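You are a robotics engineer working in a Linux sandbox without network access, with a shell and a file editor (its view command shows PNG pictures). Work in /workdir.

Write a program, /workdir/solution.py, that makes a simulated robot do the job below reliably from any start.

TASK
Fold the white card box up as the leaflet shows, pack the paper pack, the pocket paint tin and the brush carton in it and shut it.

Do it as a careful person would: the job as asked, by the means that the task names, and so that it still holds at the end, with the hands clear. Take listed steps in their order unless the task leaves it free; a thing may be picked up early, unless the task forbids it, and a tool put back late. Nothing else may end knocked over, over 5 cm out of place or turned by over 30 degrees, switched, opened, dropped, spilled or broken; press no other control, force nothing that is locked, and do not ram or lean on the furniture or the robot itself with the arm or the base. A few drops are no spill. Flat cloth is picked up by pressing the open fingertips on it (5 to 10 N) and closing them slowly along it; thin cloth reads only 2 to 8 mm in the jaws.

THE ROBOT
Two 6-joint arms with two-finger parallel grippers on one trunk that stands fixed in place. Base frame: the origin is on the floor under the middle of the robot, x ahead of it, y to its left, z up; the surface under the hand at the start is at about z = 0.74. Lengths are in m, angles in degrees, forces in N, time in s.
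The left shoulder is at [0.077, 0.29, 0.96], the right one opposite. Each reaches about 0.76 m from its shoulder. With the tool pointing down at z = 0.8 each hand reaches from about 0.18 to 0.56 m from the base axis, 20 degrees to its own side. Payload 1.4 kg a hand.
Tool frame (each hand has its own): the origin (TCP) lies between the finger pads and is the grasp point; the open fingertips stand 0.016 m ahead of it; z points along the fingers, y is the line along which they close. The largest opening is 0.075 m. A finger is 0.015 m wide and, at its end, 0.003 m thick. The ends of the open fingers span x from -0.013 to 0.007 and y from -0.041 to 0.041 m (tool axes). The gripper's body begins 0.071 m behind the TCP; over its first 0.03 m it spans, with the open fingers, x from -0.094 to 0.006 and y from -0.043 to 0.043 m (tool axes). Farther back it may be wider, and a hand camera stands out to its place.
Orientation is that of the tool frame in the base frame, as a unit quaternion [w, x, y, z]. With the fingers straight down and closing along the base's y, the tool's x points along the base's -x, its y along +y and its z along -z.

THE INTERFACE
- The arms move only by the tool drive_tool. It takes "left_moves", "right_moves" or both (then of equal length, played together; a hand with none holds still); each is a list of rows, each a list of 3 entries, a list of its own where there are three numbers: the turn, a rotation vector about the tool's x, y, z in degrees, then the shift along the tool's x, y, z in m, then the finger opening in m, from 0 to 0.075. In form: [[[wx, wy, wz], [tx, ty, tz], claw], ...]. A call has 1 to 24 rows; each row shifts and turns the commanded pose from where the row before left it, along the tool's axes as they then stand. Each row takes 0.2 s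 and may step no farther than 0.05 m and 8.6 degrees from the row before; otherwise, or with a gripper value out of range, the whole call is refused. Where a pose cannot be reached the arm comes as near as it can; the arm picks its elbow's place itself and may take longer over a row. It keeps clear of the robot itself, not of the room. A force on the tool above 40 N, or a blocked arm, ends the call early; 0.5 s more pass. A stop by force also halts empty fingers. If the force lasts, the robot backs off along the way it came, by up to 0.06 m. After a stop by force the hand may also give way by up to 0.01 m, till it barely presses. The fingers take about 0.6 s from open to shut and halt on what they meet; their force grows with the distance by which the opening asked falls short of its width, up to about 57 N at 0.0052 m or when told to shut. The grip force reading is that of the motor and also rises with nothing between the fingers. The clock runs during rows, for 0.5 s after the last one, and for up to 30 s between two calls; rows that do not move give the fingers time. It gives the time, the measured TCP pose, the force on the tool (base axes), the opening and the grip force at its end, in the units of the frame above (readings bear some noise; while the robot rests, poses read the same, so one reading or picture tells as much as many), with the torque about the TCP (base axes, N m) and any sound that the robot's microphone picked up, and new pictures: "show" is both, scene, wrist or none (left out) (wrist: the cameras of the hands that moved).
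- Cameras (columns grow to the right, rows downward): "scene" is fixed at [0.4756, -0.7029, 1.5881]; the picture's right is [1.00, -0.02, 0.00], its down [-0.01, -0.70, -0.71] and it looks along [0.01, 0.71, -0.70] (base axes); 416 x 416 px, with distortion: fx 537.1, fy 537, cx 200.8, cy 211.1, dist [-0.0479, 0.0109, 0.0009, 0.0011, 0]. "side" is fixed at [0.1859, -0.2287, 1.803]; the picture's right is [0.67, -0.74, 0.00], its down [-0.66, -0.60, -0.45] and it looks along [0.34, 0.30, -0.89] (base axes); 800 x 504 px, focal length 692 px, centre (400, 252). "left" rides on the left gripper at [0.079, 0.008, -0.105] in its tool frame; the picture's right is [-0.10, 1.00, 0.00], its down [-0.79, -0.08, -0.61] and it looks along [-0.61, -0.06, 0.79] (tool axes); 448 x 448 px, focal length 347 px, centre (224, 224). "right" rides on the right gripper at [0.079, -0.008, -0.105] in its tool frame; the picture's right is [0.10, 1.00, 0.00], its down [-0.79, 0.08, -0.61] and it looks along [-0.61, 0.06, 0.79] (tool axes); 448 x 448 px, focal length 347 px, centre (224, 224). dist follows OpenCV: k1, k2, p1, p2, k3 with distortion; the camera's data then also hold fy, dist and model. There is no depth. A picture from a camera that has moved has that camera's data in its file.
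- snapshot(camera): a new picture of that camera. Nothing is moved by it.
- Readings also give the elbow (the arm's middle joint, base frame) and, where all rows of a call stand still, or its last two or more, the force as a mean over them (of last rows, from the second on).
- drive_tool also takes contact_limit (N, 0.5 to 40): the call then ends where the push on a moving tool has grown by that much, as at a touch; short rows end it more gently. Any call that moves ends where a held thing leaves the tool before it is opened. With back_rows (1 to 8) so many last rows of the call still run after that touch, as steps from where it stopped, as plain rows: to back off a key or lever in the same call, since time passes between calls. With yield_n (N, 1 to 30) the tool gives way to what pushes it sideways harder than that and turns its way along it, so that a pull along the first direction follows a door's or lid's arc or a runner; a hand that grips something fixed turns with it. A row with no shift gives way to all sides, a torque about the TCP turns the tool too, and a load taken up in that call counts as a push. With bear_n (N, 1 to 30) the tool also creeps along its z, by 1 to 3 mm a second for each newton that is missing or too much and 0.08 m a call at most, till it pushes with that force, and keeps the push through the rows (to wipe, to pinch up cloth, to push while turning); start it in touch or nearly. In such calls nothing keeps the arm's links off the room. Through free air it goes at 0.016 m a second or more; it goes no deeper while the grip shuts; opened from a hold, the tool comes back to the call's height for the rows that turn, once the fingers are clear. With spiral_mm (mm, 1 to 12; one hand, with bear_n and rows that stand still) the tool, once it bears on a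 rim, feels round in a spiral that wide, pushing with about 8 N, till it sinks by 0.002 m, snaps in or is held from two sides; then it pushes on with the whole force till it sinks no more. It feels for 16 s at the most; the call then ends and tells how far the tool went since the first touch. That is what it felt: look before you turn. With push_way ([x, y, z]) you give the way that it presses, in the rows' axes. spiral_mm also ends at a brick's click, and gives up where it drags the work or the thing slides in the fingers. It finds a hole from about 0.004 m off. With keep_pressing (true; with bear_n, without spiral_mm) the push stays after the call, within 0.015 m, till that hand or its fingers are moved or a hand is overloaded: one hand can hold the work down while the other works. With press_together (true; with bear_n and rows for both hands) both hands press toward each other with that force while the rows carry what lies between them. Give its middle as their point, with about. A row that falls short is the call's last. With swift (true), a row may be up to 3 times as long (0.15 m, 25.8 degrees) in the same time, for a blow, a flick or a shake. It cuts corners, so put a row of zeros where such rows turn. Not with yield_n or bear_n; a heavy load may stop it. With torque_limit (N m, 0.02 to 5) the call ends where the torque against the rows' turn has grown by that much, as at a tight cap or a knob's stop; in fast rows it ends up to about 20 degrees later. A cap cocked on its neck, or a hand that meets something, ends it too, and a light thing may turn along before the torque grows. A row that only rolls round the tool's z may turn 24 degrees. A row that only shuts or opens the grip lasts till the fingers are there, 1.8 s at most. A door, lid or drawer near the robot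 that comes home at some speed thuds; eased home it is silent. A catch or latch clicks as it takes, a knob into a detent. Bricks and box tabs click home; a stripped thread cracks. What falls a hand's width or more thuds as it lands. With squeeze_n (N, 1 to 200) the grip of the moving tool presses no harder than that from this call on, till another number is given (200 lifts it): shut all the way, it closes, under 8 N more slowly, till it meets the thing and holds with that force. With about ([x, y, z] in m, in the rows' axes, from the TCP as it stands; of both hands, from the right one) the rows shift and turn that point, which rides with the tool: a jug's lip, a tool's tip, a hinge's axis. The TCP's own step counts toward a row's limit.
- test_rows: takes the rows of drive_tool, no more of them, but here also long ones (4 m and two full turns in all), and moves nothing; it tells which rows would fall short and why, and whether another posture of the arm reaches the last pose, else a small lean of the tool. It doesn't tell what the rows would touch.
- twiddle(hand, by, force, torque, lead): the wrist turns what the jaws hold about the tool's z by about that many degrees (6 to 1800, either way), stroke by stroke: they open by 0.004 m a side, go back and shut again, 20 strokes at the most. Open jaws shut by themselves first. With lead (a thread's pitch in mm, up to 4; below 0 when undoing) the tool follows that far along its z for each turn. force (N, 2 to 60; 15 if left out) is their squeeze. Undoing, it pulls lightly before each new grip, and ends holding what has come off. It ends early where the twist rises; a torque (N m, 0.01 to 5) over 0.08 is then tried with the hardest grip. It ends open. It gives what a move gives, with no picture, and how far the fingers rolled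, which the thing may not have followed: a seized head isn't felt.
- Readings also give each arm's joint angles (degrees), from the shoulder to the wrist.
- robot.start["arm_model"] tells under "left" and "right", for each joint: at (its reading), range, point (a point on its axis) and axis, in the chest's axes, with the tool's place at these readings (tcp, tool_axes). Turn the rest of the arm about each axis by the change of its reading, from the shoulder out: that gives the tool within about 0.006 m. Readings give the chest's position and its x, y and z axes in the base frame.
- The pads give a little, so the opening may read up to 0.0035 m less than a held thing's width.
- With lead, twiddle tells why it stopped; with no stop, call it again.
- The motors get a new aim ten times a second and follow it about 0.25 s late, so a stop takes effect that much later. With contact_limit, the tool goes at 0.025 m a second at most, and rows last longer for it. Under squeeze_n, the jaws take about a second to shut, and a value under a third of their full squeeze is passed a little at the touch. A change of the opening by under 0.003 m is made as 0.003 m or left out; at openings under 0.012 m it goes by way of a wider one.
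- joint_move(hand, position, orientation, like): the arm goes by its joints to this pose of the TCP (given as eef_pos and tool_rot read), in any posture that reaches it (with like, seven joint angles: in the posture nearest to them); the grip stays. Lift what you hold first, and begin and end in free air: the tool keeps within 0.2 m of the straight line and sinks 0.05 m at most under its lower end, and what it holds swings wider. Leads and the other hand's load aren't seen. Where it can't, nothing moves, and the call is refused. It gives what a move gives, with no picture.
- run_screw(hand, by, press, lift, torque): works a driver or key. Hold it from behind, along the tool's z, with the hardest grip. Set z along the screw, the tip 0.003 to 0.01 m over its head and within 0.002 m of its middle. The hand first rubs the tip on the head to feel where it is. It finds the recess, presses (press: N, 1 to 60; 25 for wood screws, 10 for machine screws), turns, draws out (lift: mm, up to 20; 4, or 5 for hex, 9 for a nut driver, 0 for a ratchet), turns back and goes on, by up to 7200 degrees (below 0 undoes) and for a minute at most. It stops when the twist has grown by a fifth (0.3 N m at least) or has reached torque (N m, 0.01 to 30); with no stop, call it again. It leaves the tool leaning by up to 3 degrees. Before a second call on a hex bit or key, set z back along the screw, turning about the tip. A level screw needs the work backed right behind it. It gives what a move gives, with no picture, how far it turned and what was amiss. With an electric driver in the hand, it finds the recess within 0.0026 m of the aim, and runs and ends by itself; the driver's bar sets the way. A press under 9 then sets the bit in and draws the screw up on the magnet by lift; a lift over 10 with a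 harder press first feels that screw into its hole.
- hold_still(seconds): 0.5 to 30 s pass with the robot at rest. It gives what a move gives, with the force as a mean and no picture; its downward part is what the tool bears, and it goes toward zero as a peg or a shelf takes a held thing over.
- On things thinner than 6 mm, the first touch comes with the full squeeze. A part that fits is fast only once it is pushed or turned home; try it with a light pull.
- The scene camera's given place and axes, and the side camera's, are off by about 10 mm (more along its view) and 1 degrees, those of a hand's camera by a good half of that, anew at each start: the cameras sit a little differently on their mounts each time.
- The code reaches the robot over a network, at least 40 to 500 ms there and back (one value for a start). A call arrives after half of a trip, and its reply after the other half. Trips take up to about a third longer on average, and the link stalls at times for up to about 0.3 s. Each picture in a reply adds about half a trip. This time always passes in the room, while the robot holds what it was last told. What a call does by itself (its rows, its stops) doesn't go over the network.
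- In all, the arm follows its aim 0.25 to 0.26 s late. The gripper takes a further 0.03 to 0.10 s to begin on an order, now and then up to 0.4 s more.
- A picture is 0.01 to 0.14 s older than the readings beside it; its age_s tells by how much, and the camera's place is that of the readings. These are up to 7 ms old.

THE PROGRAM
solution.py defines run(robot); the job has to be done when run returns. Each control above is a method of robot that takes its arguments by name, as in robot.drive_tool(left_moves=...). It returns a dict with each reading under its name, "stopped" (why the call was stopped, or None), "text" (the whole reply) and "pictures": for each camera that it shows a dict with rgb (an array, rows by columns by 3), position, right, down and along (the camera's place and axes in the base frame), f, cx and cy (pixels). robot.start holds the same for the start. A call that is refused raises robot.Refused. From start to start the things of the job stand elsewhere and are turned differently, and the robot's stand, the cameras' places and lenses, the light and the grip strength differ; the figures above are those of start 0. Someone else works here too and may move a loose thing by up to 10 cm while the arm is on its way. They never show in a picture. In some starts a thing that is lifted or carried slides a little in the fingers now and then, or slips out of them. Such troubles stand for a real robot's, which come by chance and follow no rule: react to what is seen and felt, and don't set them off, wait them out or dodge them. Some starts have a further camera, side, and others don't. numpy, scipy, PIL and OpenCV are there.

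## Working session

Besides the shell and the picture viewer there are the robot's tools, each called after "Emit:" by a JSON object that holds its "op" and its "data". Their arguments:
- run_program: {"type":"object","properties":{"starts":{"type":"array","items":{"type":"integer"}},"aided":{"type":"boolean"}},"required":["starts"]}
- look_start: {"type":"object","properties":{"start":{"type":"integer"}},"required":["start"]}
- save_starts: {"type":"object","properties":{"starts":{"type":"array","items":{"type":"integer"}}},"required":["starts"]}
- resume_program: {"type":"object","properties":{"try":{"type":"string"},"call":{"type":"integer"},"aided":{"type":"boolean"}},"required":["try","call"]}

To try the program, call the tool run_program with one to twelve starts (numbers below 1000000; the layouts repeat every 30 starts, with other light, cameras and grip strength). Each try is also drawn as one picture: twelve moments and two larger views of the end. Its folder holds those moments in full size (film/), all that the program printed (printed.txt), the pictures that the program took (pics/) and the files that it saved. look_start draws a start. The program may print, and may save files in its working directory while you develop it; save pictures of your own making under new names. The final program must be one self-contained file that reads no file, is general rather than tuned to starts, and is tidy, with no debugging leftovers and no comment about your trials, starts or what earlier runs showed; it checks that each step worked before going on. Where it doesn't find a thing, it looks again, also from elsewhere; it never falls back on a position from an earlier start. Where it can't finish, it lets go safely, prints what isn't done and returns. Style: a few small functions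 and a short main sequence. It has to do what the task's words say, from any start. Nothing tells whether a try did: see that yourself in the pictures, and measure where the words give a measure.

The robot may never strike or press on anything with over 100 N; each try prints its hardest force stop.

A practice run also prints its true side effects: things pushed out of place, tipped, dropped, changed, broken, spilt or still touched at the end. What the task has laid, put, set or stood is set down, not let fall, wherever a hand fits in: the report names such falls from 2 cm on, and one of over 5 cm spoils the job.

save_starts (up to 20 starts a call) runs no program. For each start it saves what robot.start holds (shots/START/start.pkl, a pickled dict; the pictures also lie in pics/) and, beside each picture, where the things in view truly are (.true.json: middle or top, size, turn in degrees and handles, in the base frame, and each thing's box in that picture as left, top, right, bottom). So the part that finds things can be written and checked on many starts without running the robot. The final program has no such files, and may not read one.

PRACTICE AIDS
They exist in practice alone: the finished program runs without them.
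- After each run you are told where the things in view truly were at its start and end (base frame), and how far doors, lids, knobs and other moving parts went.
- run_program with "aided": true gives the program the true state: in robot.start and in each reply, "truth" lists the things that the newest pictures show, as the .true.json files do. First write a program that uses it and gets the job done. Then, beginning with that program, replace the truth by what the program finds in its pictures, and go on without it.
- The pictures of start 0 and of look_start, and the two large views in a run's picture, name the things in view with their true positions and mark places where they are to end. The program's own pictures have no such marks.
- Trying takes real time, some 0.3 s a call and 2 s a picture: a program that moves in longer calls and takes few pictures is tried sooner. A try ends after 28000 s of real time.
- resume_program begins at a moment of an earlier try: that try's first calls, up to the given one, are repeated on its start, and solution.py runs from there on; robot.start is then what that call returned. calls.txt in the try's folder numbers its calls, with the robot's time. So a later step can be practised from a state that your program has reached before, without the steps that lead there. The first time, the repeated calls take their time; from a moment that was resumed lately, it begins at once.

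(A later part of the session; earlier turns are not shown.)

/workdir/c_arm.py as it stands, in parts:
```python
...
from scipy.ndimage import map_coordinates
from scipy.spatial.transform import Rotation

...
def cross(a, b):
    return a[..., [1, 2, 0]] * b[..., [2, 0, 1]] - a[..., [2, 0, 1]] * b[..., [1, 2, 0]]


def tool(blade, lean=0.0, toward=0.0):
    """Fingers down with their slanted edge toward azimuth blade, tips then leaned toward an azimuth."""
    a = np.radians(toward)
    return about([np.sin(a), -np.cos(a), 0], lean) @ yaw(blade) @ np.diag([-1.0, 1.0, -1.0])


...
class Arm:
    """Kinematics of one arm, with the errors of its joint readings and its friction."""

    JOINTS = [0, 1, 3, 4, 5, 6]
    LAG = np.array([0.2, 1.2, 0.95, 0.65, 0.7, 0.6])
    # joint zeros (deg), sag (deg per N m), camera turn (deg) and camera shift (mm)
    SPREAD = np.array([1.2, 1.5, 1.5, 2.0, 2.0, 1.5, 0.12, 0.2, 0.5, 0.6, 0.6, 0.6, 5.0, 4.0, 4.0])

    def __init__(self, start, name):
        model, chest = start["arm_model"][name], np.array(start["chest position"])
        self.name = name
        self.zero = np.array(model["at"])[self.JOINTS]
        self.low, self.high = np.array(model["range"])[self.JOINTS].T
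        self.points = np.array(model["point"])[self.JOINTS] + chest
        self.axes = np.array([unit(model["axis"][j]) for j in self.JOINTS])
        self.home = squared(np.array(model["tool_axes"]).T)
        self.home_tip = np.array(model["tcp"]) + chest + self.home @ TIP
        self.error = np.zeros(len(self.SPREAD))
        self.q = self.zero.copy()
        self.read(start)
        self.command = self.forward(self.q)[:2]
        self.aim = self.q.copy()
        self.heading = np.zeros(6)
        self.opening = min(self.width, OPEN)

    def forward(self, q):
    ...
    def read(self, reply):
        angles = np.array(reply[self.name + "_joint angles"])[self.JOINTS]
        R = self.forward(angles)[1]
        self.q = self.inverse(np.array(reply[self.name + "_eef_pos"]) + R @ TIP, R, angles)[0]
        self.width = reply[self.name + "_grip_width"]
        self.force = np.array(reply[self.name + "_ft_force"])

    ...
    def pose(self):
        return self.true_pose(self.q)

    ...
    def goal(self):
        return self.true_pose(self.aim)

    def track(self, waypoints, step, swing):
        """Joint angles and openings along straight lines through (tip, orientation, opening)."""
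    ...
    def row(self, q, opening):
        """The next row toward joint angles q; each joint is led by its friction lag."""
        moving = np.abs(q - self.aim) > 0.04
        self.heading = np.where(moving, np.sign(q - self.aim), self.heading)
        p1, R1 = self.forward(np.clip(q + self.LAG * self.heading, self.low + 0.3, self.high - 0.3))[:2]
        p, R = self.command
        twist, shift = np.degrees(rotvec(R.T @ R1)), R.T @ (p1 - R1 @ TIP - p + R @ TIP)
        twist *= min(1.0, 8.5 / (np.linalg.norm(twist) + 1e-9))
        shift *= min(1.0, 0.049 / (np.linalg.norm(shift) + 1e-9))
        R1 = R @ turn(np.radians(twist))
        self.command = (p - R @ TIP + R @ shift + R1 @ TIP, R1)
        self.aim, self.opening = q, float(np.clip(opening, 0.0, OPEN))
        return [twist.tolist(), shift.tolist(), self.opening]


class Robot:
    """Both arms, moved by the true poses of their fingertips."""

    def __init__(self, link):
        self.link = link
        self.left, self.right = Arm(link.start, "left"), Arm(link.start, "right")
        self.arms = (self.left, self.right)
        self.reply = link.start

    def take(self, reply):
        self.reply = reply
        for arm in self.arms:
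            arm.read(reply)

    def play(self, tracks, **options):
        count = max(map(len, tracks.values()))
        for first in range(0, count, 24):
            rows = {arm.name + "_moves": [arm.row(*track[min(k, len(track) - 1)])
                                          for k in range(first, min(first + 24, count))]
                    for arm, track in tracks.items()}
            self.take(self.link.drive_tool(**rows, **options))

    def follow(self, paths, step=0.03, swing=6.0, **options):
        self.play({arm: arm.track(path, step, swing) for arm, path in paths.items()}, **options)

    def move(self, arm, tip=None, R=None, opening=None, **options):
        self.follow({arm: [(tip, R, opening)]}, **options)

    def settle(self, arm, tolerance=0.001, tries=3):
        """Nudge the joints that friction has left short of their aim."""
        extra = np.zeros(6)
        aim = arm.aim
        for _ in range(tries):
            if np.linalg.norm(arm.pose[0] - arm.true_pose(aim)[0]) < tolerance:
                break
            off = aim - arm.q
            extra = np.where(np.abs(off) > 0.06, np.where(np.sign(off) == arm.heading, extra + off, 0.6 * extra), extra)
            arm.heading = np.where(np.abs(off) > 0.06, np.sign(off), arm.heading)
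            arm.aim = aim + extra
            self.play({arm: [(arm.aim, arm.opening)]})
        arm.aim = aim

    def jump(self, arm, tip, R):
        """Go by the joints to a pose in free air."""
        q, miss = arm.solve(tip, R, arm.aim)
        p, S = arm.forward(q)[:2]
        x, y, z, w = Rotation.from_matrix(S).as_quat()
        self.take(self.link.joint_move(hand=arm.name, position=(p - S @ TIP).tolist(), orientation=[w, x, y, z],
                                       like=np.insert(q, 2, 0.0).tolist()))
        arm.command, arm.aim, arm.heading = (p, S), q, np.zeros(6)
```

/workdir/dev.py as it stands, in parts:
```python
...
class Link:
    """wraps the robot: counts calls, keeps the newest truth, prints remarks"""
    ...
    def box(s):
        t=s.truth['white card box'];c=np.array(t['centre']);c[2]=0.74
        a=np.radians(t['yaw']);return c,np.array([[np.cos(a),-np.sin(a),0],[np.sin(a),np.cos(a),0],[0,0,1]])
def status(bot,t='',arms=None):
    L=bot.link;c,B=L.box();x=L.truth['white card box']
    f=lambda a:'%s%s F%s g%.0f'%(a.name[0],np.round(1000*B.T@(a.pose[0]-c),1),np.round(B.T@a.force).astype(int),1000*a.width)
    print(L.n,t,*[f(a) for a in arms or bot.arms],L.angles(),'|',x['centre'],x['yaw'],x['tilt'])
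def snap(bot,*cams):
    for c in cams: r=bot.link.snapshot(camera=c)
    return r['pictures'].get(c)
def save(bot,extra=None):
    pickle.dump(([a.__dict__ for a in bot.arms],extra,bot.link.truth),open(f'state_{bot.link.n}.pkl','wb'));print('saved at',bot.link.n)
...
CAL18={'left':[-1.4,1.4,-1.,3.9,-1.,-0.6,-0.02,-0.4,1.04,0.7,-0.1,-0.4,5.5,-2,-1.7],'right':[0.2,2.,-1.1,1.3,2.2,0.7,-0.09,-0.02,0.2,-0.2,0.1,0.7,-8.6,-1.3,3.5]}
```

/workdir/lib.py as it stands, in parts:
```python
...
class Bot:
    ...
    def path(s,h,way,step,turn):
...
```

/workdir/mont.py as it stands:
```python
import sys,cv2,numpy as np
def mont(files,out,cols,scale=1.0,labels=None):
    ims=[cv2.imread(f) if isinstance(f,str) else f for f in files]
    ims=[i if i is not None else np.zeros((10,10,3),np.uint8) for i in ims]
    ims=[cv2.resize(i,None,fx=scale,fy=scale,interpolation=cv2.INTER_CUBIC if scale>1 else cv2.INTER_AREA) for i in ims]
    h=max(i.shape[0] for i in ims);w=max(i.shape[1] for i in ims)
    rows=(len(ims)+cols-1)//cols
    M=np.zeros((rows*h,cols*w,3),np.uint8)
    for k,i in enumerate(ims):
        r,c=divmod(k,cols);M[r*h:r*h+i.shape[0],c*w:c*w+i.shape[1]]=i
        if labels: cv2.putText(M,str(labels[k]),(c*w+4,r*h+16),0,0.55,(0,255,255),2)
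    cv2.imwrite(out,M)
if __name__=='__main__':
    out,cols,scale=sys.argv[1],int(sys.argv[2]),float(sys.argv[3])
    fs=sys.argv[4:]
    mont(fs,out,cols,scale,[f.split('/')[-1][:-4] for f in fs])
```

Emit:
{"op": "run_program", "data": {"starts": [18], "aided": true}}

```text
start 18: the program ran to its end; ended at 40 s after 38 calls; force stops 1, the hardest at 66 N; side effects: none; picture: runs/009_start18/film.png
truly, at the start (base frame, m): white card box middle [0.425, 0.082, 0.741], turned 0.0 degrees; paper pack middle [0.293, -0.107, 0.748], turned 147.0 degrees; white card box inside top [0.425, 0.083, 0.743], turned 0.0 degrees; pocket paint tin middle [0.311, -0.221, 0.749], turned -162.0 degrees; brush carton middle [0.585, -0.137, 0.748], turned -134.0 degrees; white card box left side middle [0.313, 0.081, 0.741], turned to 0.0 degrees (shut 90.0, open 0.0); white card box left back ear middle [0.313, 0.182, 0.741], turned to 0.0 degrees (shut 90.0, open 0.0); white card box left front ear middle [0.313, -0.021, 0.741], turned to -0.0 degrees (shut 90.0, open 0.0); white card box back wall middle [0.424, 0.183, 0.741], turned to -0.0 degrees (shut 90.0, open 0.0); white card box front wall middle [0.425, -0.02, 0.741], turned to -0.0 degrees (shut 90.0, open 0.0); white card box wall top middle [0.425, -0.049, 0.741], turned to -0.0 degrees (shut 90.0, open 0.0); white card box left lid wing middle [0.323, 0.283, 0.741], turned to 0.0 degrees (shut 90.0, open 0.0); white card box inner wall middle [0.425, -0.077, 0.741], turned to -0.0 degrees (shut 90.0, open 0.0); white card box lid middle [0.424, 0.28, 0.741], turned to 0.0 degrees (shut 90.0, open 0.0); white card box right side middle [0.536, 0.082, 0.741], turned to 0.0 degrees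 (shut 90.0, open 0.0); white card box right back ear middle [0.536, 0.183, 0.741], turned to 0.0 degrees (shut 90.0, open 0.0)
truly, at the end (base frame, m): white card box middle [0.417, 0.086, 0.742], turned 0.0 degrees; paper pack middle [0.293, -0.107, 0.748], turned 147.0 degrees; white card box inside top [0.417, 0.087, 0.743], turned 0.0 degrees; pocket paint tin middle [0.311, -0.221, 0.749], turned -162.0 degrees; brush carton middle [0.585, -0.137, 0.748], turned -134.0 degrees; white card box right side middle [0.528, 0.086, 0.742], turned to 0.0 degrees (shut 90.0, open 0.0); white card box right back ear middle [0.528, 0.187, 0.742], turned to 0.1 degrees (shut 90.0, open 0.0); white card box right front ear middle [0.529, -0.016, 0.742], turned to 0.0 degrees (shut 90.0, open 0.0); white card box back wall middle [0.416, 0.187, 0.742], turned to 0.0 degrees (shut 90.0, open 0.0); white card box front wall middle [0.417, -0.016, 0.742], turned to 0.0 degrees (shut 90.0, open 0.0); white card box wall top middle [0.417, -0.045, 0.742], turned to 0.0 degrees (shut 90.0, open 0.0); white card box inner wall middle [0.417, -0.072, 0.742], turned to 0.0 degrees (shut 90.0, open 0.0); leaflet middle [0.755, 0.184, 0.873], turned -103.0 degrees; white card box right lid wing middle [0.517, 0.287, 0.742], turned to 0.0 degrees (shut 90.0, open 0.0); white card box left side middle [0.305, 0.085, 0.742], turned to 0.0 degrees (shut 90.0, open 0.0); white card box lid middle [0.416, 0.284, 0.742], turned to -0.0 degrees (shut 90.0, open 0.0)
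truly, parts that move: white card box left side turns from 90 (shut) to 0 (open) degrees: 0 at the start, 0 to 0 on the way, 0 at the end; white card box left back ear turns from 90 (shut) to 0 (open) degrees: 0 at the start, 0 to 0 on the way, 0 at the end; white card box left front ear turns from 90 (shut) to 0 (open) degrees: -0 at the start, -0 to -0 on the way, -0 at the end; white card box back wall turns from 90 (shut) to 0 (open) degrees: -0 at the start, -0 to -0 on the way, 0 at the end; white card box front wall turns from 90 (shut) to 0 (open) degrees: -0 at the start, -0 to -0 on the way, 0 at the end; white card box wall top turns from 90 (shut) to 0 (open) degrees: -0 at the start, -0 to -0 on the way, 0 at the end; white card box left lid wing turns from 90 (shut) to 0 (open) degrees: 0 at the start, 0 to 0 on the way, 0 at the end; white card box inner wall turns from 90 (shut) to 0 (open) degrees: -0 at the start, -0 to -0 on the way, 0 at the end
2 (0.05, 0, 0.1) l[ 46.4  -2.1 100.1] F[-5  4  0] g75  | [0.425, 0.082, 0.741] 0.0 0
5  l[47.9  1.6 96.6] F[ 4 -3  0] g75  | [0.425, 0.082, 0.741] 0.0 0
6 (0.0, 0.05, 0.05) l[-11.1  56.9  46.8] F[ 2 -2 -1] g75  | [0.425, 0.082, 0.741] 0.0 0
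9  l[-0.2 49.3 51.3] F[-3  2  0] g75  | [0.425, 0.082, 0.741] 0.0 0
10 (0.0, 0.04, 0.05) l[ 0.6 43.5 50.1] F[-2  2  0] g75  | [0.425, 0.082, 0.741] 0.0 0
13  l[ 0.7 39.2 50. ] F[ 2 -1 -1] g75  | [0.425, 0.082, 0.741] 0.0 0
14 (0.07, 0.04, 0.03) l[71.5 36.5 30.4] F[-4  1  0] g75  | [0.425, 0.082, 0.741] 0.0 0
17  l[66.8 42.2 25.3] F[-1  0 -2] g75  | [0.425, 0.082, 0.741] 0.0 0
    unreachable left [ 28.  91.   5.  84.  90. -62.] 0.0057
  STOP 18 stopped in row 2 (left hand): the force on the tool passed its limit at 66 N (the readings are from after the stop); the commanded pose is now the measured one
  ! 20 left hand out of reach, approached as far as the arm can: row 1 (row 1: the arm can't take that pose from this posture; short by 0.049 m and 9.0 degrees)
  ! 21 left hand out of reach, approached as far as the arm can: row 1 (row 1: the arm can't take that pose from this posture; short by 0.043 m and 8.0 degrees)
21  l[116.7  14.4  10.6] F[ 1  0 10] g75  | [0.424, 0.082, 0.741] 0.0 0
    unreachable left [ 28.  84.  21.  75.  90. -62.] 0.0221
22  l[124.2   6.8  66.8] F[ 4 -3  1] g75  | [0.417, 0.086, 0.742] 0.0 0
saved at 23
24  l[136.4  -0.6 104.2] F[ 4 -1  0] g59  | [0.417, 0.086, 0.742] 0.0 0
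26 5 l[138.6  -2.2 112.4] F[ 4 -2  0] g20  | [0.417, 0.086, 0.742] 0.0 0
27 10 l[134.8  -0.9 113.1] F[ 4 -2 -1] g0  | [0.417, 0.086, 0.742] 0.0 0
28 15 l[132.6  -0.2 115.2] F[ 4 -2 -1] g0  | [0.417, 0.086, 0.742] 0.0 0
29 20 l[132.3  -0.7 116.8] F[ 4 -2 -1] g0  | [0.417, 0.086, 0.742] 0.0 0
31 30 l[128.   -0.  118.6] F[ 3 -2 -1] g0  | [0.417, 0.086, 0.742] 0.0 0
32 40 l[125.6  -0.5 126.2] F[ 2 -2 -1] g0  | [0.417, 0.086, 0.742] 0.0 0
34 50 l[123.8   0.5 123.9] F[1 1 1] g0  | [0.417, 0.086, 0.742] 0.0 0
35  l[124.3   0.2 124.6] F[0 1 2] g75  | [0.417, 0.086, 0.742] 0.0 0
36  l[109.1   0.3 212.9] F[1 0 1] g75  | [0.417, 0.086, 0.742] 0.0 0
38  l[109.1   0.3 212.9] F[1 0 1] g75  | [0.417, 0.086, 0.742] 0.0 0
```

```bash
cd /workdir; cat > solution.py <<'E'
import sys; sys.path.insert(0,'/workdir')
from c_arm import *
from dev import *
def run(robot):
    bot=Robot(Link(robot));L,R=bot.arms
    bot.move(R,np.array([0.25,-0.45,1.0]),tool(-30))
    rng=np.random.default_rng(0)
    bot.move(L,np.array([0.4,0.15,0.85]),tool(-30))
    for mode in range(3):
      print('mode',mode)
      for k in range(8):
        q0=L.aim.copy()
        if mode<2: tgt=np.array([0.4,0.15,0.83])+rng.uniform(-.04,.04,3);Rt=tool(-30+rng.uniform(-30,30),rng.uniform(0,20),rng.uniform(-120,60))
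        else: tgt=L.goal[0]+rng.uniform(-.005,.005,3);Rt=L.goal[1]
        tr=L.track([(tgt,Rt,None)],0.03,6)
        qs=np.array([q0]+[t[0] for t in tr]);n=len(tr)+[3,7,2][mode]
        u=np.arange(1,n+1)/n;u=(1-(1-u)**2)*len(tr)
        tr=[(np.array([np.interp(x,np.arange(len(qs)),qs[:,j]) for j in range(6)]),0.075) for x in u]
        bot.play({L:tr})
        print(np.round(L.aim-q0,1),np.round((L.q-L.aim)*L.heading,2),np.round(1000*(L.pose[0]-tgt),1))
E
```

```text
(no output)
```

Emit:
{"op": "run_program", "data": {"starts": [18]}}

```text
start 18: the program ran to its end; ended at 59 s after 26 calls; force stops 0; side effects: none; picture: runs/010_start18/film.png
truly, at the start (base frame, m): white card box middle [0.425, 0.082, 0.741], turned 0.0 degrees; paper pack middle [0.293, -0.107, 0.748], turned 147.0 degrees; white card box inside top [0.425, 0.083, 0.743], turned 0.0 degrees; pocket paint tin middle [0.311, -0.221, 0.749], turned -162.0 degrees; brush carton middle [0.585, -0.137, 0.748], turned -134.0 degrees; white card box left side middle [0.313, 0.081, 0.741], turned to 0.0 degrees (shut 90.0, open 0.0); white card box left back ear middle [0.313, 0.182, 0.741], turned to 0.0 degrees (shut 90.0, open 0.0); white card box left front ear middle [0.313, -0.021, 0.741], turned to -0.0 degrees (shut 90.0, open 0.0); white card box back wall middle [0.424, 0.183, 0.741], turned to -0.0 degrees (shut 90.0, open 0.0); white card box front wall middle [0.425, -0.02, 0.741], turned to -0.0 degrees (shut 90.0, open 0.0); white card box wall top middle [0.425, -0.049, 0.741], turned to -0.0 degrees (shut 90.0, open 0.0); white card box left lid wing middle [0.323, 0.283, 0.741], turned to 0.0 degrees (shut 90.0, open 0.0); white card box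 inner wall middle [0.425, -0.077, 0.741], turned to -0.0 degrees (shut 90.0, open 0.0); white card box lid middle [0.424, 0.28, 0.741], turned to 0.0 degrees (shut 90.0, open 0.0); white card box right side middle [0.536, 0.082, 0.741], turned to 0.0 degrees (shut 90.0, open 0.0); white card box right back ear middle [0.536, 0.183, 0.741], turned to 0.0 degrees (shut 90.0, open 0.0)
truly, at the end (base frame, m): white card box middle [0.425, 0.082, 0.741], turned 0.0 degrees; paper pack middle [0.293, -0.107, 0.748], turned 147.0 degrees; white card box inside top [0.425, 0.083, 0.743], turned 0.0 degrees; pocket paint tin middle [0.311, -0.221, 0.749], turned -162.0 degrees; brush carton middle [0.585, -0.137, 0.748], turned -134.0 degrees; white card box back wall middle [0.424, 0.183, 0.741], turned to -0.0 degrees (shut 90.0, open 0.0); white card box lid middle [0.424, 0.28, 0.741], turned to 0.0 degrees (shut 90.0, open 0.0); white card box left back ear middle [0.313, 0.182, 0.741], turned to 0.0 degrees (shut 90.0, open 0.0); white card box right back ear middle [0.536, 0.183, 0.741], turned to 0.0 degrees (shut 90.0, open 0.0); white card box left lid wing middle [0.323, 0.283, 0.741], turned to 0.0 degrees (shut 90.0, open 0.0); white card box right lid wing middle [0.525, 0.283, 0.741], turned to 0.0 degrees (shut 90.0, open 0.0); white card box left side middle [0.313, 0.081, 0.741], turned to 0.0 degrees (shut 90.0, open 0.0); white card box right side middle [0.536, 0.082, 0.741], turned to 0.0 degrees (shut 90.0, open 0.0); white card box lid flap middle [0.424, 0.372, 0.741], turned to 0.0 degrees (shut 90.0, open 0.0); white card box front wall middle [0.425, -0.02, 0.741], turned to -0.0 degrees (shut 90.0, open 0.0); white card box left front ear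 middle [0.313, -0.021, 0.741], turned to -0.0 degrees (shut 90.0, open 0.0)
truly, parts that move: white card box left side turns from 90 (shut) to 0 (open) degrees: 0 at the start, 0 to 0 on the way, 0 at the end; white card box left back ear turns from 90 (shut) to 0 (open) degrees: 0 at the start, 0 to 0 on the way, 0 at the end; white card box left front ear turns from 90 (shut) to 0 (open) degrees: -0 at the start, -0 to -0 on the way, -0 at the end; white card box back wall turns from 90 (shut) to 0 (open) degrees: -0 at the start, -0 to -0 on the way, -0 at the end; white card box front wall turns from 90 (shut) to 0 (open) degrees: -0 at the start, -0 to -0 on the way, -0 at the end; white card box wall top turns from 90 (shut) to 0 (open) degrees: -0 at the start, -0 to -0 on the way, -0 at the end; white card box left lid wing turns from 90 (shut) to 0 (open) degrees: 0 at the start, 0 to 0 on the way, 0 at the end; white card box inner wall turns from 90 (shut) to 0 (open) degrees: -0 at the start, -0 to -0 on the way, -0 at the end
mode 0
[ 11.2   4.8   8.3 -16.   16.  -18.2] [-0.2   0.01  0.26 -0.02 -0.21 -0.1 ] [-1.3  1.8 -1.2]
[-23.5   1.3 -11.5  18.1 -31.6  31.4] [-0.44 -0.15  0.49  0.   -0.27  0.1 ] [-3.9 -1.3 -2.6]
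[ 17.8 -14.2  16.2 -24.1  17.8 -27.4] [-0.11 -0.21  0.09 -0.22  0.16  0.12] [-1.   2.2 -1.9]
[ 1.5 -0.3 15.  -9.5  4.  -1.9] [-0.09  0.27  0.35  0.04  0.03  0.1 ] [-2.3  2.2 -2.8]
[ -7.4  -3.6 -15.1  17.8  -1.3  44.1] [-0.43 -0.05 -0.26  0.1   0.03  0.12] [-3.1 -1.9 -1.5]
[ -4.   12.2  -1.7  -5.3 -12.2 -18.5] [-0.44 -0.25 -0.35  0.29 -0.36 -0.25] [-1.1 -1.7  0.1]
[ -2.4 -12.6   3.5   8.5  -0.7 -24.2] [-0.21 -0.13  0.32 -0.11  0.05 -0.26] [-2.1 -1.  -2.1]
[ 5.9 12.3 -8.3 -0.2  9.2 37.2] [-0.05  0.08 -0.03  0.15  0.26 -0.13] [-0.5  1.6 -0.6]
mode 1
[ -7.5  -9.2   8.1   6.5 -18.7 -46.7] [-0.41 -0.06  0.42  0.19 -0.3  -0.09] [-4.  -0.3 -1.7]
[  8.6  10.6 -10.5  -1.4  12.9  42.2] [-0.26  0.08 -0.02  0.33  0.1  -0.06] [-0.7  2.6 -0.3]
[  3.9  -1.2   8.2 -11.8   7.6  -9.2] [-0.08 -0.28  0.16 -0.06  0.05 -0.22] [-1.6  1.5 -2.3]
[  1.1  -8.5  10.5   0.2   9.3 -27.6] [-0.17 -0.11  0.3   0.17 -0.04 -0.  ] [-1.   1.6 -1.7]
[ -3.6   4.9 -10.9   7.9   0.1  15.8] [-0.27  0.04 -0.09  0.11  0.24 -0.04] [-1.2 -0.4 -0.3]
[  0.    3.6 -12.4   2.7  -4.6   4. ] [-0.16  0.06 -0.01  0.21 -0.11  0.3 ] [-1.4 -0.5 -0.4]
[-6.1 -5.2  9.2  1.2 -6.6 20.5] [-0.46 -0.01  0.48  0.37 -0.11  0.25] [-5.3 -1.  -1.5]
[  3.8   8.9   0.2 -12.1  17.8  -1.1] [-0.13 -0.28  0.67  0.21 -0.33  0.04] [-2.5  1.  -0.9]
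mode 2
[-0.4 -1.4  1.5 -0.2 -0.  -0.4] [-0.09 -0.31  0.24  0.12  0.11 -0.11] [-1.8  0.4 -2.8]
[-0.2  0.9 -0.8 -0.1 -0.  -0.2] [-0.02 -0.09 -0.    0.64  0.12  0.26] [ 2.9 -0.8  0.5]
[-0.7  0.4 -0.1 -0.5 -0.1 -0.7] [-0.38  0.05  0.    0.15  0.18 -0.03] [-0.  -2.2 -0.2]
[ 0.1 -0.3 -0.5  0.9  0.   0.1] [-0.25 -0.22  0.49  0.56  0.18 -0.01] [-0.2 -1.2  0.6]
[-0.1 -1.1  1.7 -0.6 -0.  -0.1] [-0.29 -0.44 -0.08 -0.34  0.18  0.05] [-2.4 -0.4 -2.2]
[-0.  -0.5  2.1 -1.6 -0.  -0. ] [-0.33 -0.49  0.03 -0.3   0.18  0.01] [-3.1 -0.4 -2.9]
[-0.2 -0.  -1.1  1.  -0.  -0.2] [-0.34 -0.13 -0.35  0.07  0.19 -0.  ] [-3.1 -0.5 -1.8]
[-0.2 -0.6  2.1 -1.6 -0.  -0.2] [-0.35 -0.05  0.42 -0.15  0.21  0.07] [-3.7 -0.2 -1.5]
```

```bash
cd /workdir; python3 - <<'E'
s=open('c_arm.py').read()
s=s.replace("LAG = np.array([0.2, 1.2, 0.95, 0.65, 0.7, 0.6])","LAG = np.array([0.35, 1.25, 0.8, 0.55, 0.7, 0.6])")
s=s.replace("""        self.low, self.high = np.array(model["range"])[self.JOINTS].T
""","""        self.low, self.high = np.array(model["range"])[self.JOINTS].T
        self.low[2] = 22.0                   # a stretched elbow moves in jerks
""")
a=s.index("    def play(self");b=s.index("    def jump(")
s=s[:a]+'''    def play(self, tracks, **options):
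        """Send the tracks; False if the robot stopped or held an arm back."""
        count = max(map(len, tracks.values()))
        for first in range(0, count, 24):
            rows = {arm.name + "_moves": [arm.row(*track[min(k, len(track) - 1)])
                                          for k in range(first, min(first + 24, count))]
                    for arm, track in tracks.items()}
            self.take(self.link.drive_tool(**rows, **options))
            if self.reply["stopped"] or "out of reach" in self.reply["text"]:
                for arm in tracks:
                    arm.command, arm.aim, arm.heading = arm.forward(arm.q)[:2], arm.q, np.zeros(6)
                return False
        return True

    def follow(self, paths, step=0.03, swing=6.0, **options):
        return self.play({arm: eased(arm.aim, arm.track(path, step, swing)) for arm, path in paths.items()}, **options)

    def move(self, arm, tip=None, R=None, opening=None, **options):
        return self.follow({arm: [(tip, R, opening)]}, **options)

    def settle(self, arm, tolerance=0.001, tries=4):
        """Nudge the joints until the fingertips lie where they were aimed."""
        aim = arm.aim
        target = arm.forward(aim)[0]
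        for _ in range(tries):
            p, _, points, axes = arm.forward(arm.q)
            if np.linalg.norm(target - p) < tolerance:
                break
            J = np.radians(cross(axes, p - points).T) * 1000
            best = None
            for against in (np.zeros(6, bool), *np.eye(6, dtype=bool)[:5], arm.heading * (aim - arm.q) < -0.15):
                way = np.where(against | (arm.heading == 0), np.sign(aim - arm.q + 1e-9), arm.heading)
                step, cost = nnls(np.r_[J * way, 1.2 * np.eye(6)], np.r_[1000 * (target - p), 1.2 * way * (aim - arm.q)])
                cost += 0.5 * np.sum(way != arm.heading)
                if best is None or cost < best[0]:
                    best = cost, way, step
            _, way, step = best
            same = way == arm.heading
            arm.aim = np.where(same, arm.aim + way * step, arm.q + way * (step - 0.2 * arm.LAG))
            arm.heading = way
            self.play({arm: [(arm.aim, arm.opening)]})
        arm.trim, arm.aim = arm.aim - aim + arm.trim, aim

'''+s[b:]
s=s.replace('''class Robot:''','''def eased(q0, track):
    """The track with its last rows slowed down, so that the arm does not overshoot."""
    q1, opening = track[-1]
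    q0 = track[-2][0] if len(track) > 1 else q0
    size = np.abs(q1 - q0).max()
    shares = [0.6, 0.9] if size > 2.0 else [0.75] if size > 0.8 else []
    return track[:-1] + [(q0 + share * (q1 - q0), opening) for share in shares] + track[-1:]


class Robot:''')
s=s.replace("from scipy.spatial","from scipy.optimize import nnls\nfrom scipy.spatial")
s=s.replace("""        self.heading = np.where(moving, np.sign(q - self.aim), self.heading)
        p1, R1 = self.forward(np.clip(q + self.LAG * self.heading, self.low + 0.3, self.high - 0.3))[:2]""","""        heading = np.where(moving, np.sign(q - self.aim), self.heading)
        self.trim = np.where((heading == self.heading) & (np.abs(q - self.aim) < 2.0), self.trim, 0.0)
        self.heading = heading
        p1, R1 = self.forward(np.clip(q + self.trim + self.LAG * heading, self.low + 0.3, self.high - 0.3))[:2]""")
s=s.replace("""        self.heading = np.zeros(6)
        self.opening""","""        self.heading = np.zeros(6)
        self.trim = np.zeros(6)
        self.opening""")
s=s.replace("""        aim = arm.aim
        target = arm.forward(aim)[0]
""","""        aim = arm.aim
        target = arm.forward(aim)[0]
        arm.aim, arm.trim = aim + arm.trim, np.zeros(6)
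""").replace("arm.aim - aim + arm.trim, aim","arm.aim - aim, aim")
open('c_arm.py','w').write(s)
E
cat > solution.py <<'E'
import sys; sys.path.insert(0,'/workdir')
from c_arm import *
from dev import *
def run(robot):
    bot=Robot(Link(robot));L,R=bot.arms
    for a in bot.arms: a.error=np.array(CAL18[a.name])
    c,B=bot.link.box(); P=lambda x,y,z:c+B@np.array([x,y,z])
    st=lambda t='':status(bot,t,[L])
    T=lambda t:B@tool(0,t,90)
    bot.move(R,np.array([0.25,-0.45,1.0]),tool(-30))
    fin=lambda y,z,t,g:P(-0.02,y,z)+T(t)@[0,g/2,0]
    for tgt in [(0.0,0.2,0.1),(0.0,0.25,0.05),(0.0,0.26,0.05),(0.03,0.24,0.03)]:
        bot.move(L,P(*tgt),T(0)); st(tgt); bot.settle(L,0.0007); st()
    bot.move(L,fin(0.250,0.015,-2,0.07),T(-2),0.07); bot.settle(L); st()
    bot.move(L,fin(0.250,-0.005,-2,0.07),step=0.005); st()
    snap(bot,'left'); save(bot)
    bot.move(L,opening=0.0,squeeze_n=6); bot.follow({L:[(None,None,None)]*6}); st()
    snap(bot,'left')
    g=L.width
    for t in [5,10,15,20,30,40,50]:
        bot.move(L,fin(0.250+(0.07-g)/2,-0.005,t,g),T(t),swing=2); st(t)
        if t in(20,40): snap(bot,'left')
    bot.move(L,opening=0.075); st()
    bot.move(L,L.goal[0]+[0,0,0.06]); st()
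    snap(bot,'left','scene'); st()
E
```

```text
(no output)
```

Emit:
{"op": "run_program", "data": {"starts": [18], "aided": true}}

```text
start 18: the program ran to its end; ended at 45 s after 40 calls; force stops 0; side effects: none; picture: runs/011_start18/film.png
truly, at the start (base frame, m): white card box middle [0.425, 0.082, 0.741], turned 0.0 degrees; paper pack middle [0.293, -0.107, 0.748], turned 147.0 degrees; white card box inside top [0.425, 0.083, 0.743], turned 0.0 degrees; pocket paint tin middle [0.311, -0.221, 0.749], turned -162.0 degrees; brush carton middle [0.585, -0.137, 0.748], turned -134.0 degrees; white card box left side middle [0.313, 0.081, 0.741], turned to 0.0 degrees (shut 90.0, open 0.0); white card box left back ear middle [0.313, 0.182, 0.741], turned to 0.0 degrees (shut 90.0, open 0.0); white card box left front ear middle [0.313, -0.021, 0.741], turned to -0.0 degrees (shut 90.0, open 0.0); white card box back wall middle [0.424, 0.183, 0.741], turned to -0.0 degrees (shut 90.0, open 0.0); white card box front wall middle [0.425, -0.02, 0.741], turned to -0.0 degrees (shut 90.0, open 0.0); white card box wall top middle [0.425, -0.049, 0.741], turned to -0.0 degrees (shut 90.0, open 0.0); white card box left lid wing middle [0.323, 0.283, 0.741], turned to 0.0 degrees (shut 90.0, open 0.0); white card box inner wall middle [0.425, -0.077, 0.741], turned to -0.0 degrees (shut 90.0, open 0.0); white card box lid middle [0.424, 0.28, 0.741], turned to 0.0 degrees (shut 90.0, open 0.0); white card box right side middle [0.536, 0.082, 0.741], turned to 0.0 degrees (shut 90.0, open 0.0); white card box right back ear middle [0.536, 0.183, 0.741], turned to 0.0 degrees (shut 90.0, open 0.0)
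truly, at the end (base frame, m): white card box middle [0.424, 0.087, 0.742], turned 0.0 degrees; paper pack middle [0.293, -0.107, 0.748], turned 147.0 degrees; white card box inside top [0.424, 0.089, 0.743], turned 0.0 degrees; pocket paint tin middle [0.311, -0.221, 0.749], turned -162.0 degrees; brush carton middle [0.585, -0.137, 0.748], turned -134.0 degrees; white card box lid flap middle [0.424, 0.377, 0.742], turned to 0.4 degrees (shut 90.0, open 0.0); white card box lid middle [0.424, 0.285, 0.741], turned to 0.0 degrees (shut 90.0, open 0.0); white card box left lid wing middle [0.323, 0.288, 0.742], turned to 0.0 degrees (shut 90.0, open 0.0); white card box right lid wing middle [0.525, 0.288, 0.742], turned to 0.0 degrees (shut 90.0, open 0.0); white card box back wall middle [0.424, 0.189, 0.742], turned to -0.0 degrees (shut 90.0, open 0.0); white card box left back ear middle [0.313, 0.188, 0.742], turned to 0.0 degrees (shut 90.0, open 0.0); white card box right back ear middle [0.536, 0.188, 0.742], turned to 0.0 degrees (shut 90.0, open 0.0); white card box left side middle [0.313, 0.087, 0.742], turned to 0.0 degrees (shut 90.0, open 0.0); white card box right side middle [0.536, 0.087, 0.742], turned to 0.0 degrees (shut 90.0, open 0.0); white page block middle [0.484, 0.666, 0.801], turned 0.0 degrees; white card box front wall middle [0.425, -0.015, 0.742], turned to 0.0 degrees (shut 90.0, open 0.0)
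truly, parts that move: white card box left side turns from 90 (shut) to 0 (open) degrees: 0 at the start, 0 to 0 on the way, 0 at the end; white card box left back ear turns from 90 (shut) to 0 (open) degrees: 0 at the start, 0 to 0 on the way, 0 at the end; white card box left front ear turns from 90 (shut) to 0 (open) degrees: -0 at the start, -0 to -0 on the way, -0 at the end; white card box back wall turns from 90 (shut) to 0 (open) degrees: -0 at the start, -0 to -0 on the way, -0 at the end; white card box front wall turns from 90 (shut) to 0 (open) degrees: -0 at the start, -0 to -0 on the way, 0 at the end; white card box wall top turns from 90 (shut) to 0 (open) degrees: -0 at the start, -0 to -0 on the way, -0 at the end; white card box left lid wing turns from 90 (shut) to 0 (open) degrees: 0 at the start, 0 to 0 on the way, 0 at the end; white card box inner wall turns from 90 (shut) to 0 (open) degrees: -0 at the start, -0 to -0 on the way, -0 at the end
2 (0.0, 0.2, 0.1) l[ -1.5 201.9  99.8] F[-3  0  0] g75  | [0.425, 0.082, 0.741] 0.0 0
5  l[  0.2 199.8  99.8] F[-2  0  1] g75  | [0.425, 0.082, 0.741] 0.0 0
6 (0.0, 0.25, 0.05) l[ -0.7 247.3  48.9] F[0 0 1] g75  | [0.425, 0.082, 0.741] 0.0 0
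10  l[ -0.5 250.1  50.7] F[ 3  0 -1] g75  | [0.425, 0.082, 0.741] 0.0 0
11 (0.0, 0.26, 0.05) l[ -2.5 258.4  49. ] F[-3  0  0] g75  | [0.425, 0.082, 0.741] 0.0 0
15  l[ -0.7 260.2  49.3] F[-3  0  1] g75  | [0.425, 0.082, 0.741] 0.0 0
16 (0.03, 0.24, 0.03) l[ 26.  241.8  30. ] F[-3  0  0] g75  | [0.425, 0.082, 0.741] 0.0 0
20  l[ 30.4 239.3  30.4] F[-3  1  0] g75  | [0.425, 0.082, 0.741] 0.0 0
22  l[-20.8 285.5  13.9] F[ 3 -1 -1] g70  | [0.425, 0.082, 0.741] 0.0 0
23  l[-22.3 286.4   2.4] F[-1 -1  9] g70  | [0.425, 0.082, 0.741] 0.0 0
saved at 24
26  l[-22.1 289.8   2.5] F[0 1 6] g60  | [0.425, 0.08, 0.742] 0.0 0
28 5 l[-20.4 286.7   7.5] F[3 0 3] g46  | [0.425, 0.08, 0.742] 0.0 0
29 10 l[-19.8 277.2   7.6] F[3 0 2] g25  | [0.425, 0.085, 0.742] 0.0 0
30 15 l[-18.5 277.8   8.2] F[2 0 0] g0  | [0.425, 0.088, 0.742] 0.0 0
31 20 l[-21.1 276.3   5.6] F[-3  1  2] g0  | [0.425, 0.088, 0.742] 0.0 0
33 30 l[-21.8 274.    8.7] F[-4  1  1] g0  | [0.425, 0.088, 0.742] 0.0 0
34 40 l[-22.2 271.3  12.2] F[-3  2  0] g0  | [0.425, 0.088, 0.742] 0.0 0
36 50 l[-21.6 267.4  15.6] F[-3  2  0] g0  | [0.425, 0.088, 0.742] 0.0 0
37  l[-19.3 279.3  35.2] F[0 1 6] g74  | [0.425, 0.088, 0.742] 0.0 0
38  l[-20.4 272.9  78. ] F[ 0  1 -2] g75  | [0.424, 0.087, 0.742] 0.0 0
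40  l[-20.4 272.9  78. ] F[ 0  1 -2] g75  | [0.424, 0.087, 0.742] 0.0 0
```

```bash
cd /workdir; python3 - <<'E'
from mont import *
import glob
fs=sorted(glob.glob('runs/011_start18/pics/*left.png'))[1:4]
mont([cv2.imread(f)[100:300,80:380] for f in fs],'v/a.png',3,2.1)
E
```

```text
(no output)
```

View /workdir/v/a.png

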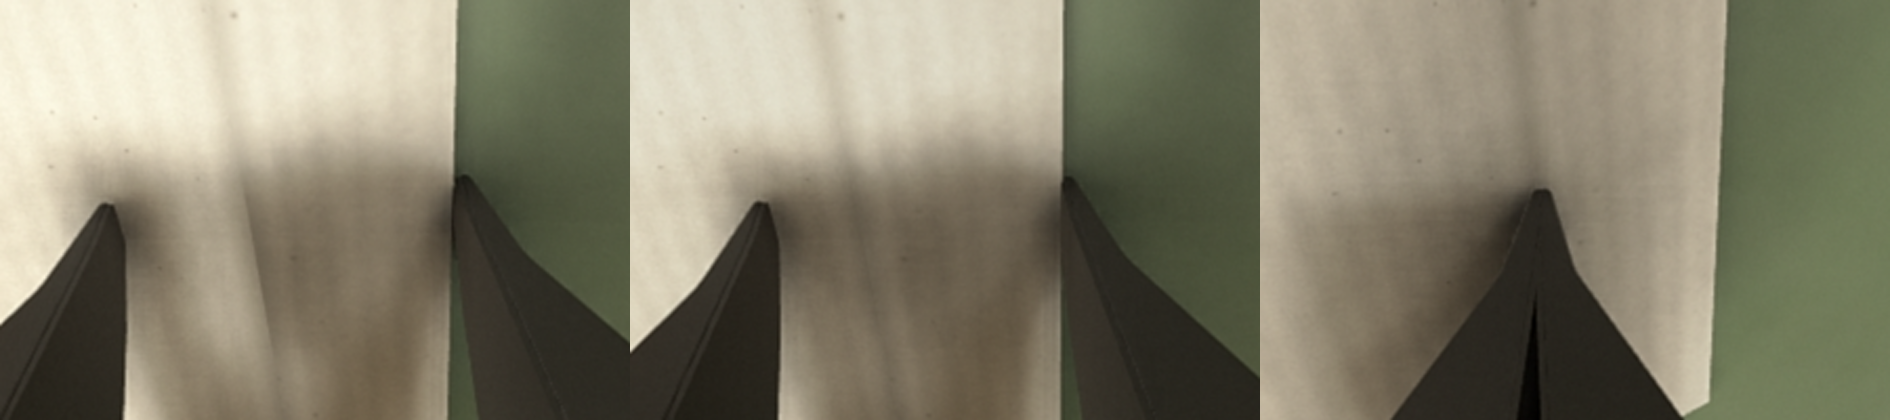

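```bash
cd /workdir; cat > solution.py <<'E'
import sys; sys.path.insert(0,'/workdir')
from c_arm import *
from dev import *
def run(robot):
    bot=Robot(Link(robot));L,R=bot.arms
    for a in bot.arms: a.error=np.array(CAL18[a.name])
    st=lambda t='':status(bot,t,[L])
    bot.move(R,np.array([0.25,-0.45,1.0]),tool(-30))
    for depth,sq,t0 in[(0.015,6,-4),(0.022,12,-4),(0.015,3,-4),(0.022,8,-8)]:
        print('---',depth,sq,t0)
        c,B=bot.link.box(); P=lambda x,y,z:c+B@np.array([x,y,z])
        T=lambda t:B@tool(0,t,90)
        fin=lambda y,z,t,g:P(-0.02,y,z)+T(t)@[0,g/2,0]
        bot.move(L,fin(0.266,0.02,t0,0.06),T(t0),0.06,squeeze_n=200); bot.settle(L)
        bot.move(L,fin(0.266,-depth,t0,0.06),step=0.005); st()
        if depth==0.015 and sq==6: snap(bot,'left')
        bot.move(L,opening=0.0,squeeze_n=sq); bot.follow({L:[(None,None,None)]*6}); st()
        if depth==0.015 and sq==6: snap(bot,'left')
        g=L.width
        for t in [0,3,6,10,15,20,30]:
            bot.move(L,fin(0.266+(0.06-g)/2,-depth,t,g),T(t),swing=2); st(t)
            if L.width<0.03: break
        bot.move(L,L.pose[0]+[0,0,0.02],opening=L.width+0.01);bot.move(L,L.pose[0]+[0,0,0.03]); st()
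        if bot.link.truth['flap']['now']>3: break
    snap(bot,'left','scene'); st()
E
```

```text
(no output)
```

Emit:
{"op": "run_program", "data": {"starts": [18], "aided": true}}

```text
start 18: the program ran to its end; ended at 49 s after 35 calls; force stops 0; side effects: none; picture: runs/012_start18/film.png
truly, at the start (base frame, m): white card box middle [0.425, 0.082, 0.741], turned 0.0 degrees; paper pack middle [0.293, -0.107, 0.748], turned 147.0 degrees; white card box inside top [0.425, 0.083, 0.743], turned 0.0 degrees; pocket paint tin middle [0.311, -0.221, 0.749], turned -162.0 degrees; brush carton middle [0.585, -0.137, 0.748], turned -134.0 degrees; white card box left side middle [0.313, 0.081, 0.741], turned to 0.0 degrees (shut 90.0, open 0.0); white card box left back ear middle [0.313, 0.182, 0.741], turned to 0.0 degrees (shut 90.0, open 0.0); white card box left front ear middle [0.313, -0.021, 0.741], turned to -0.0 degrees (shut 90.0, open 0.0); white card box back wall middle [0.424, 0.183, 0.741], turned to -0.0 degrees (shut 90.0, open 0.0); white card box front wall middle [0.425, -0.02, 0.741], turned to -0.0 degrees (shut 90.0, open 0.0); white card box wall top middle [0.425, -0.049, 0.741], turned to -0.0 degrees (shut 90.0, open 0.0); white card box left lid wing middle [0.323, 0.283, 0.741], turned to 0.0 degrees (shut 90.0, open 0.0); white card box inner wall middle [0.425, -0.077, 0.741], turned to -0.0 degrees (shut 90.0, open 0.0); white card box lid middle [0.424, 0.28, 0.741], turned to 0.0 degrees (shut 90.0, open 0.0); white card box right side middle [0.536, 0.082, 0.741], turned to 0.0 degrees (shut 90.0, open 0.0); white card box right back ear middle [0.536, 0.183, 0.741], turned to 0.0 degrees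 (shut 90.0, open 0.0)
truly, at the end (base frame, m): white card box middle [0.426, 0.096, 0.742], turned 0.0 degrees; paper pack middle [0.293, -0.107, 0.748], turned 147.0 degrees; white card box inside top [0.426, 0.098, 0.743], turned 0.0 degrees; pocket paint tin middle [0.311, -0.221, 0.749], turned -162.0 degrees; brush carton middle [0.585, -0.137, 0.748], turned -134.0 degrees; white card box lid flap middle [0.429, 0.387, 0.744], turned to 6.2 degrees (shut 90.0, open 0.0); white card box lid middle [0.428, 0.295, 0.742], turned to -0.2 degrees (shut 90.0, open 0.0); white card box left lid wing middle [0.327, 0.299, 0.742], turned to 0.0 degrees (shut 90.0, open 0.0); white card box right lid wing middle [0.529, 0.297, 0.742], turned to 0.0 degrees (shut 90.0, open 0.0); white card box back wall middle [0.427, 0.198, 0.742], turned to 0.2 degrees (shut 90.0, open 0.0); white card box left back ear middle [0.316, 0.199, 0.742], turned to 0.0 degrees (shut 90.0, open 0.0); white card box right back ear middle [0.539, 0.197, 0.742], turned to -0.0 degrees (shut 90.0, open 0.0); white page block middle [0.484, 0.666, 0.801], turned 0.0 degrees; white card box left side middle [0.315, 0.097, 0.742], turned to 0.0 degrees (shut 90.0, open 0.0); white card box right side middle [0.538, 0.096, 0.742], turned to 0.0 degrees (shut 90.0, open 0.0); blue divider middle [0.49, 0.711, 0.801], turned 0.0 degrees
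truly, parts that move: white card box left side turns from 90 (shut) to 0 (open) degrees: 0 at the start, 0 to 0 on the way, 0 at the end; white card box left back ear turns from 90 (shut) to 0 (open) degrees: 0 at the start, 0 to 0 on the way, 0 at the end; white card box left front ear turns from 90 (shut) to 0 (open) degrees: -0 at the start, -0 to -0 on the way, -0 at the end; white card box back wall turns from 90 (shut) to 0 (open) degrees: -0 at the start, -0 to 0.2 on the way, 0.2 at the end; white card box front wall turns from 90 (shut) to 0 (open) degrees: -0 at the start, -0 to -0 on the way, -0 at the end; white card box wall top turns from 90 (shut) to 0 (open) degrees: -0 at the start, -0 to -0 on the way, -0 at the end; white card box left lid wing turns from 90 (shut) to 0 (open) degrees: 0 at the start, 0 to 0 on the way, 0 at the end; white card box inner wall turns from 90 (shut) to 0 (open) degrees: -0 at the start, -0 to -0 on the way, -0 at the end
--- 0.015 6 -4
7  l[-23.2 295.    2.3] F[-3 -1 15] g60  | [0.425, 0.082, 0.741] 0.0 0
10  l[-22.9 300.3   1.6] F[-3  1 11] g37  | [0.425, 0.083, 0.742] 0.0 0
12 0 l[-21.9 299.7   4.4] F[2 2 8] g37 flap=4 | [0.425, 0.083, 0.742] 0.0 0
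13 3 l[-21.7 299.4   5.7] F[1 3 9] g37 flap=7 | [0.425, 0.083, 0.742] 0.0 0
14 6 l[-21.9 299.    6.9] F[ 2  1 10] g37 flap=10 | [0.425, 0.083, 0.742] 0.0 0
15 10 l[-21.9 298.3   8.8] F[1 1 9] g37 flap=13 | [0.425, 0.083, 0.742] 0.0 0
16 15 l[-20.6 292.4   8.1] F[ 0 -1  4] g20  | [0.425, 0.086, 0.742] 0.0 0
18  l[-24.1 299.1  58.3] F[ 0 -1 -1] g30  | [0.425, 0.087, 0.742] 0.0 0
--- 0.022 12 -4
22  l[-23.7 295.7   2.1] F[-3 -2 17] g60  | [0.425, 0.087, 0.742] 0.0 0
24  l[-23.4 300.3   0.9] F[ 0  2 16] g37  | [0.425, 0.089, 0.742] 0.0 0
25 0 l[-22.3 299.5   4.1] F[ 2  2 12] g37 flap=4 | [0.425, 0.089, 0.742] 0.0 0
26 3 l[-22.3 299.2   5.2] F[ 1  2 13] g37 flap=7 | [0.425, 0.089, 0.742] 0.0 0
27 6 l[-22.3 299.    6.6] F[ 2  1 14] g37 flap=10 | [0.425, 0.089, 0.742] 0.0 0
28 10 l[-22.4 298.3   8.3] F[ 1  1 14] g37 flap=14 | [0.425, 0.089, 0.742] 0.0 0
29 15 l[-22.3 297.4  10. ] F[ 1  0 11] g37 flap=19 | [0.425, 0.089, 0.742] 0.0 0
30 20 l[-22.9 296.   10.8] F[ 0 -1 16] g37 flap=24 | [0.425, 0.089, 0.742] 0.0 0
31 30 l[-21.5 289.4  10. ] F[-4 -3 11] g20 flap=5 | [0.426, 0.095, 0.742] 0.0 0
33  l[-18.8 295.1  64.9] F[-1  0 -1] g29 flap=6 | [0.426, 0.096, 0.742] 0.0 0
35  l[-18.8 295.1  64.9] F[-1  0 -1] g29 flap=6 | [0.426, 0.096, 0.742] 0.0 0
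```

```bash
cd /workdir; cat > solution.py <<'E'
import sys; sys.path.insert(0,'/workdir')
from c_arm import *
from dev import *
def run(robot):
    bot=Robot(Link(robot));L,R=bot.arms
    for a in bot.arms: a.error=np.array(CAL18[a.name])
    st=lambda t='':status(bot,t+' gf%.1f'%bot.reply['left_grip_force'],[L])
    bot.move(R,np.array([0.25,-0.45,1.0]),tool(-30))
    depth,sq,t0=0.02,12,-4
    for k in range(3):
        c,B=bot.link.box(); P=lambda x,y,z:c+B@np.array([x,y,z])
        T=lambda t:B@tool(0,t,90)
        fin=lambda y,z,t,g:P(-0.02,y,z)+T(t)@[0,g/2,0]
        bot.move(L,fin(0.266,0.04,t0,0.06),T(t0),0.06,squeeze_n=200); bot.settle(L)
        bot.move(L,fin(0.266,-depth,t0,0.06),step=0.005); st()
        bot.move(L,opening=0.0,squeeze_n=sq); bot.follow({L:[(None,None,None)]*3}); st()
        g=L.width
        bot.follow({L:[(fin(0.266+(0.06-g)/2,-depth,t,g),T(t),None) for t in range(4,53,8)]},swing=8.5); st('fast')
        snap(bot,'left')
        bot.move(L,opening=L.width+0.02);st()
        bot.move(L,L.pose[0]+[0,0,0.05]); st()
        if bot.link.truth['flap']['now']>20: break
    save(bot)
    for k in range(3):
        bot.link.hold_still(seconds=10); st()
E
```

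```text
(no output)
```

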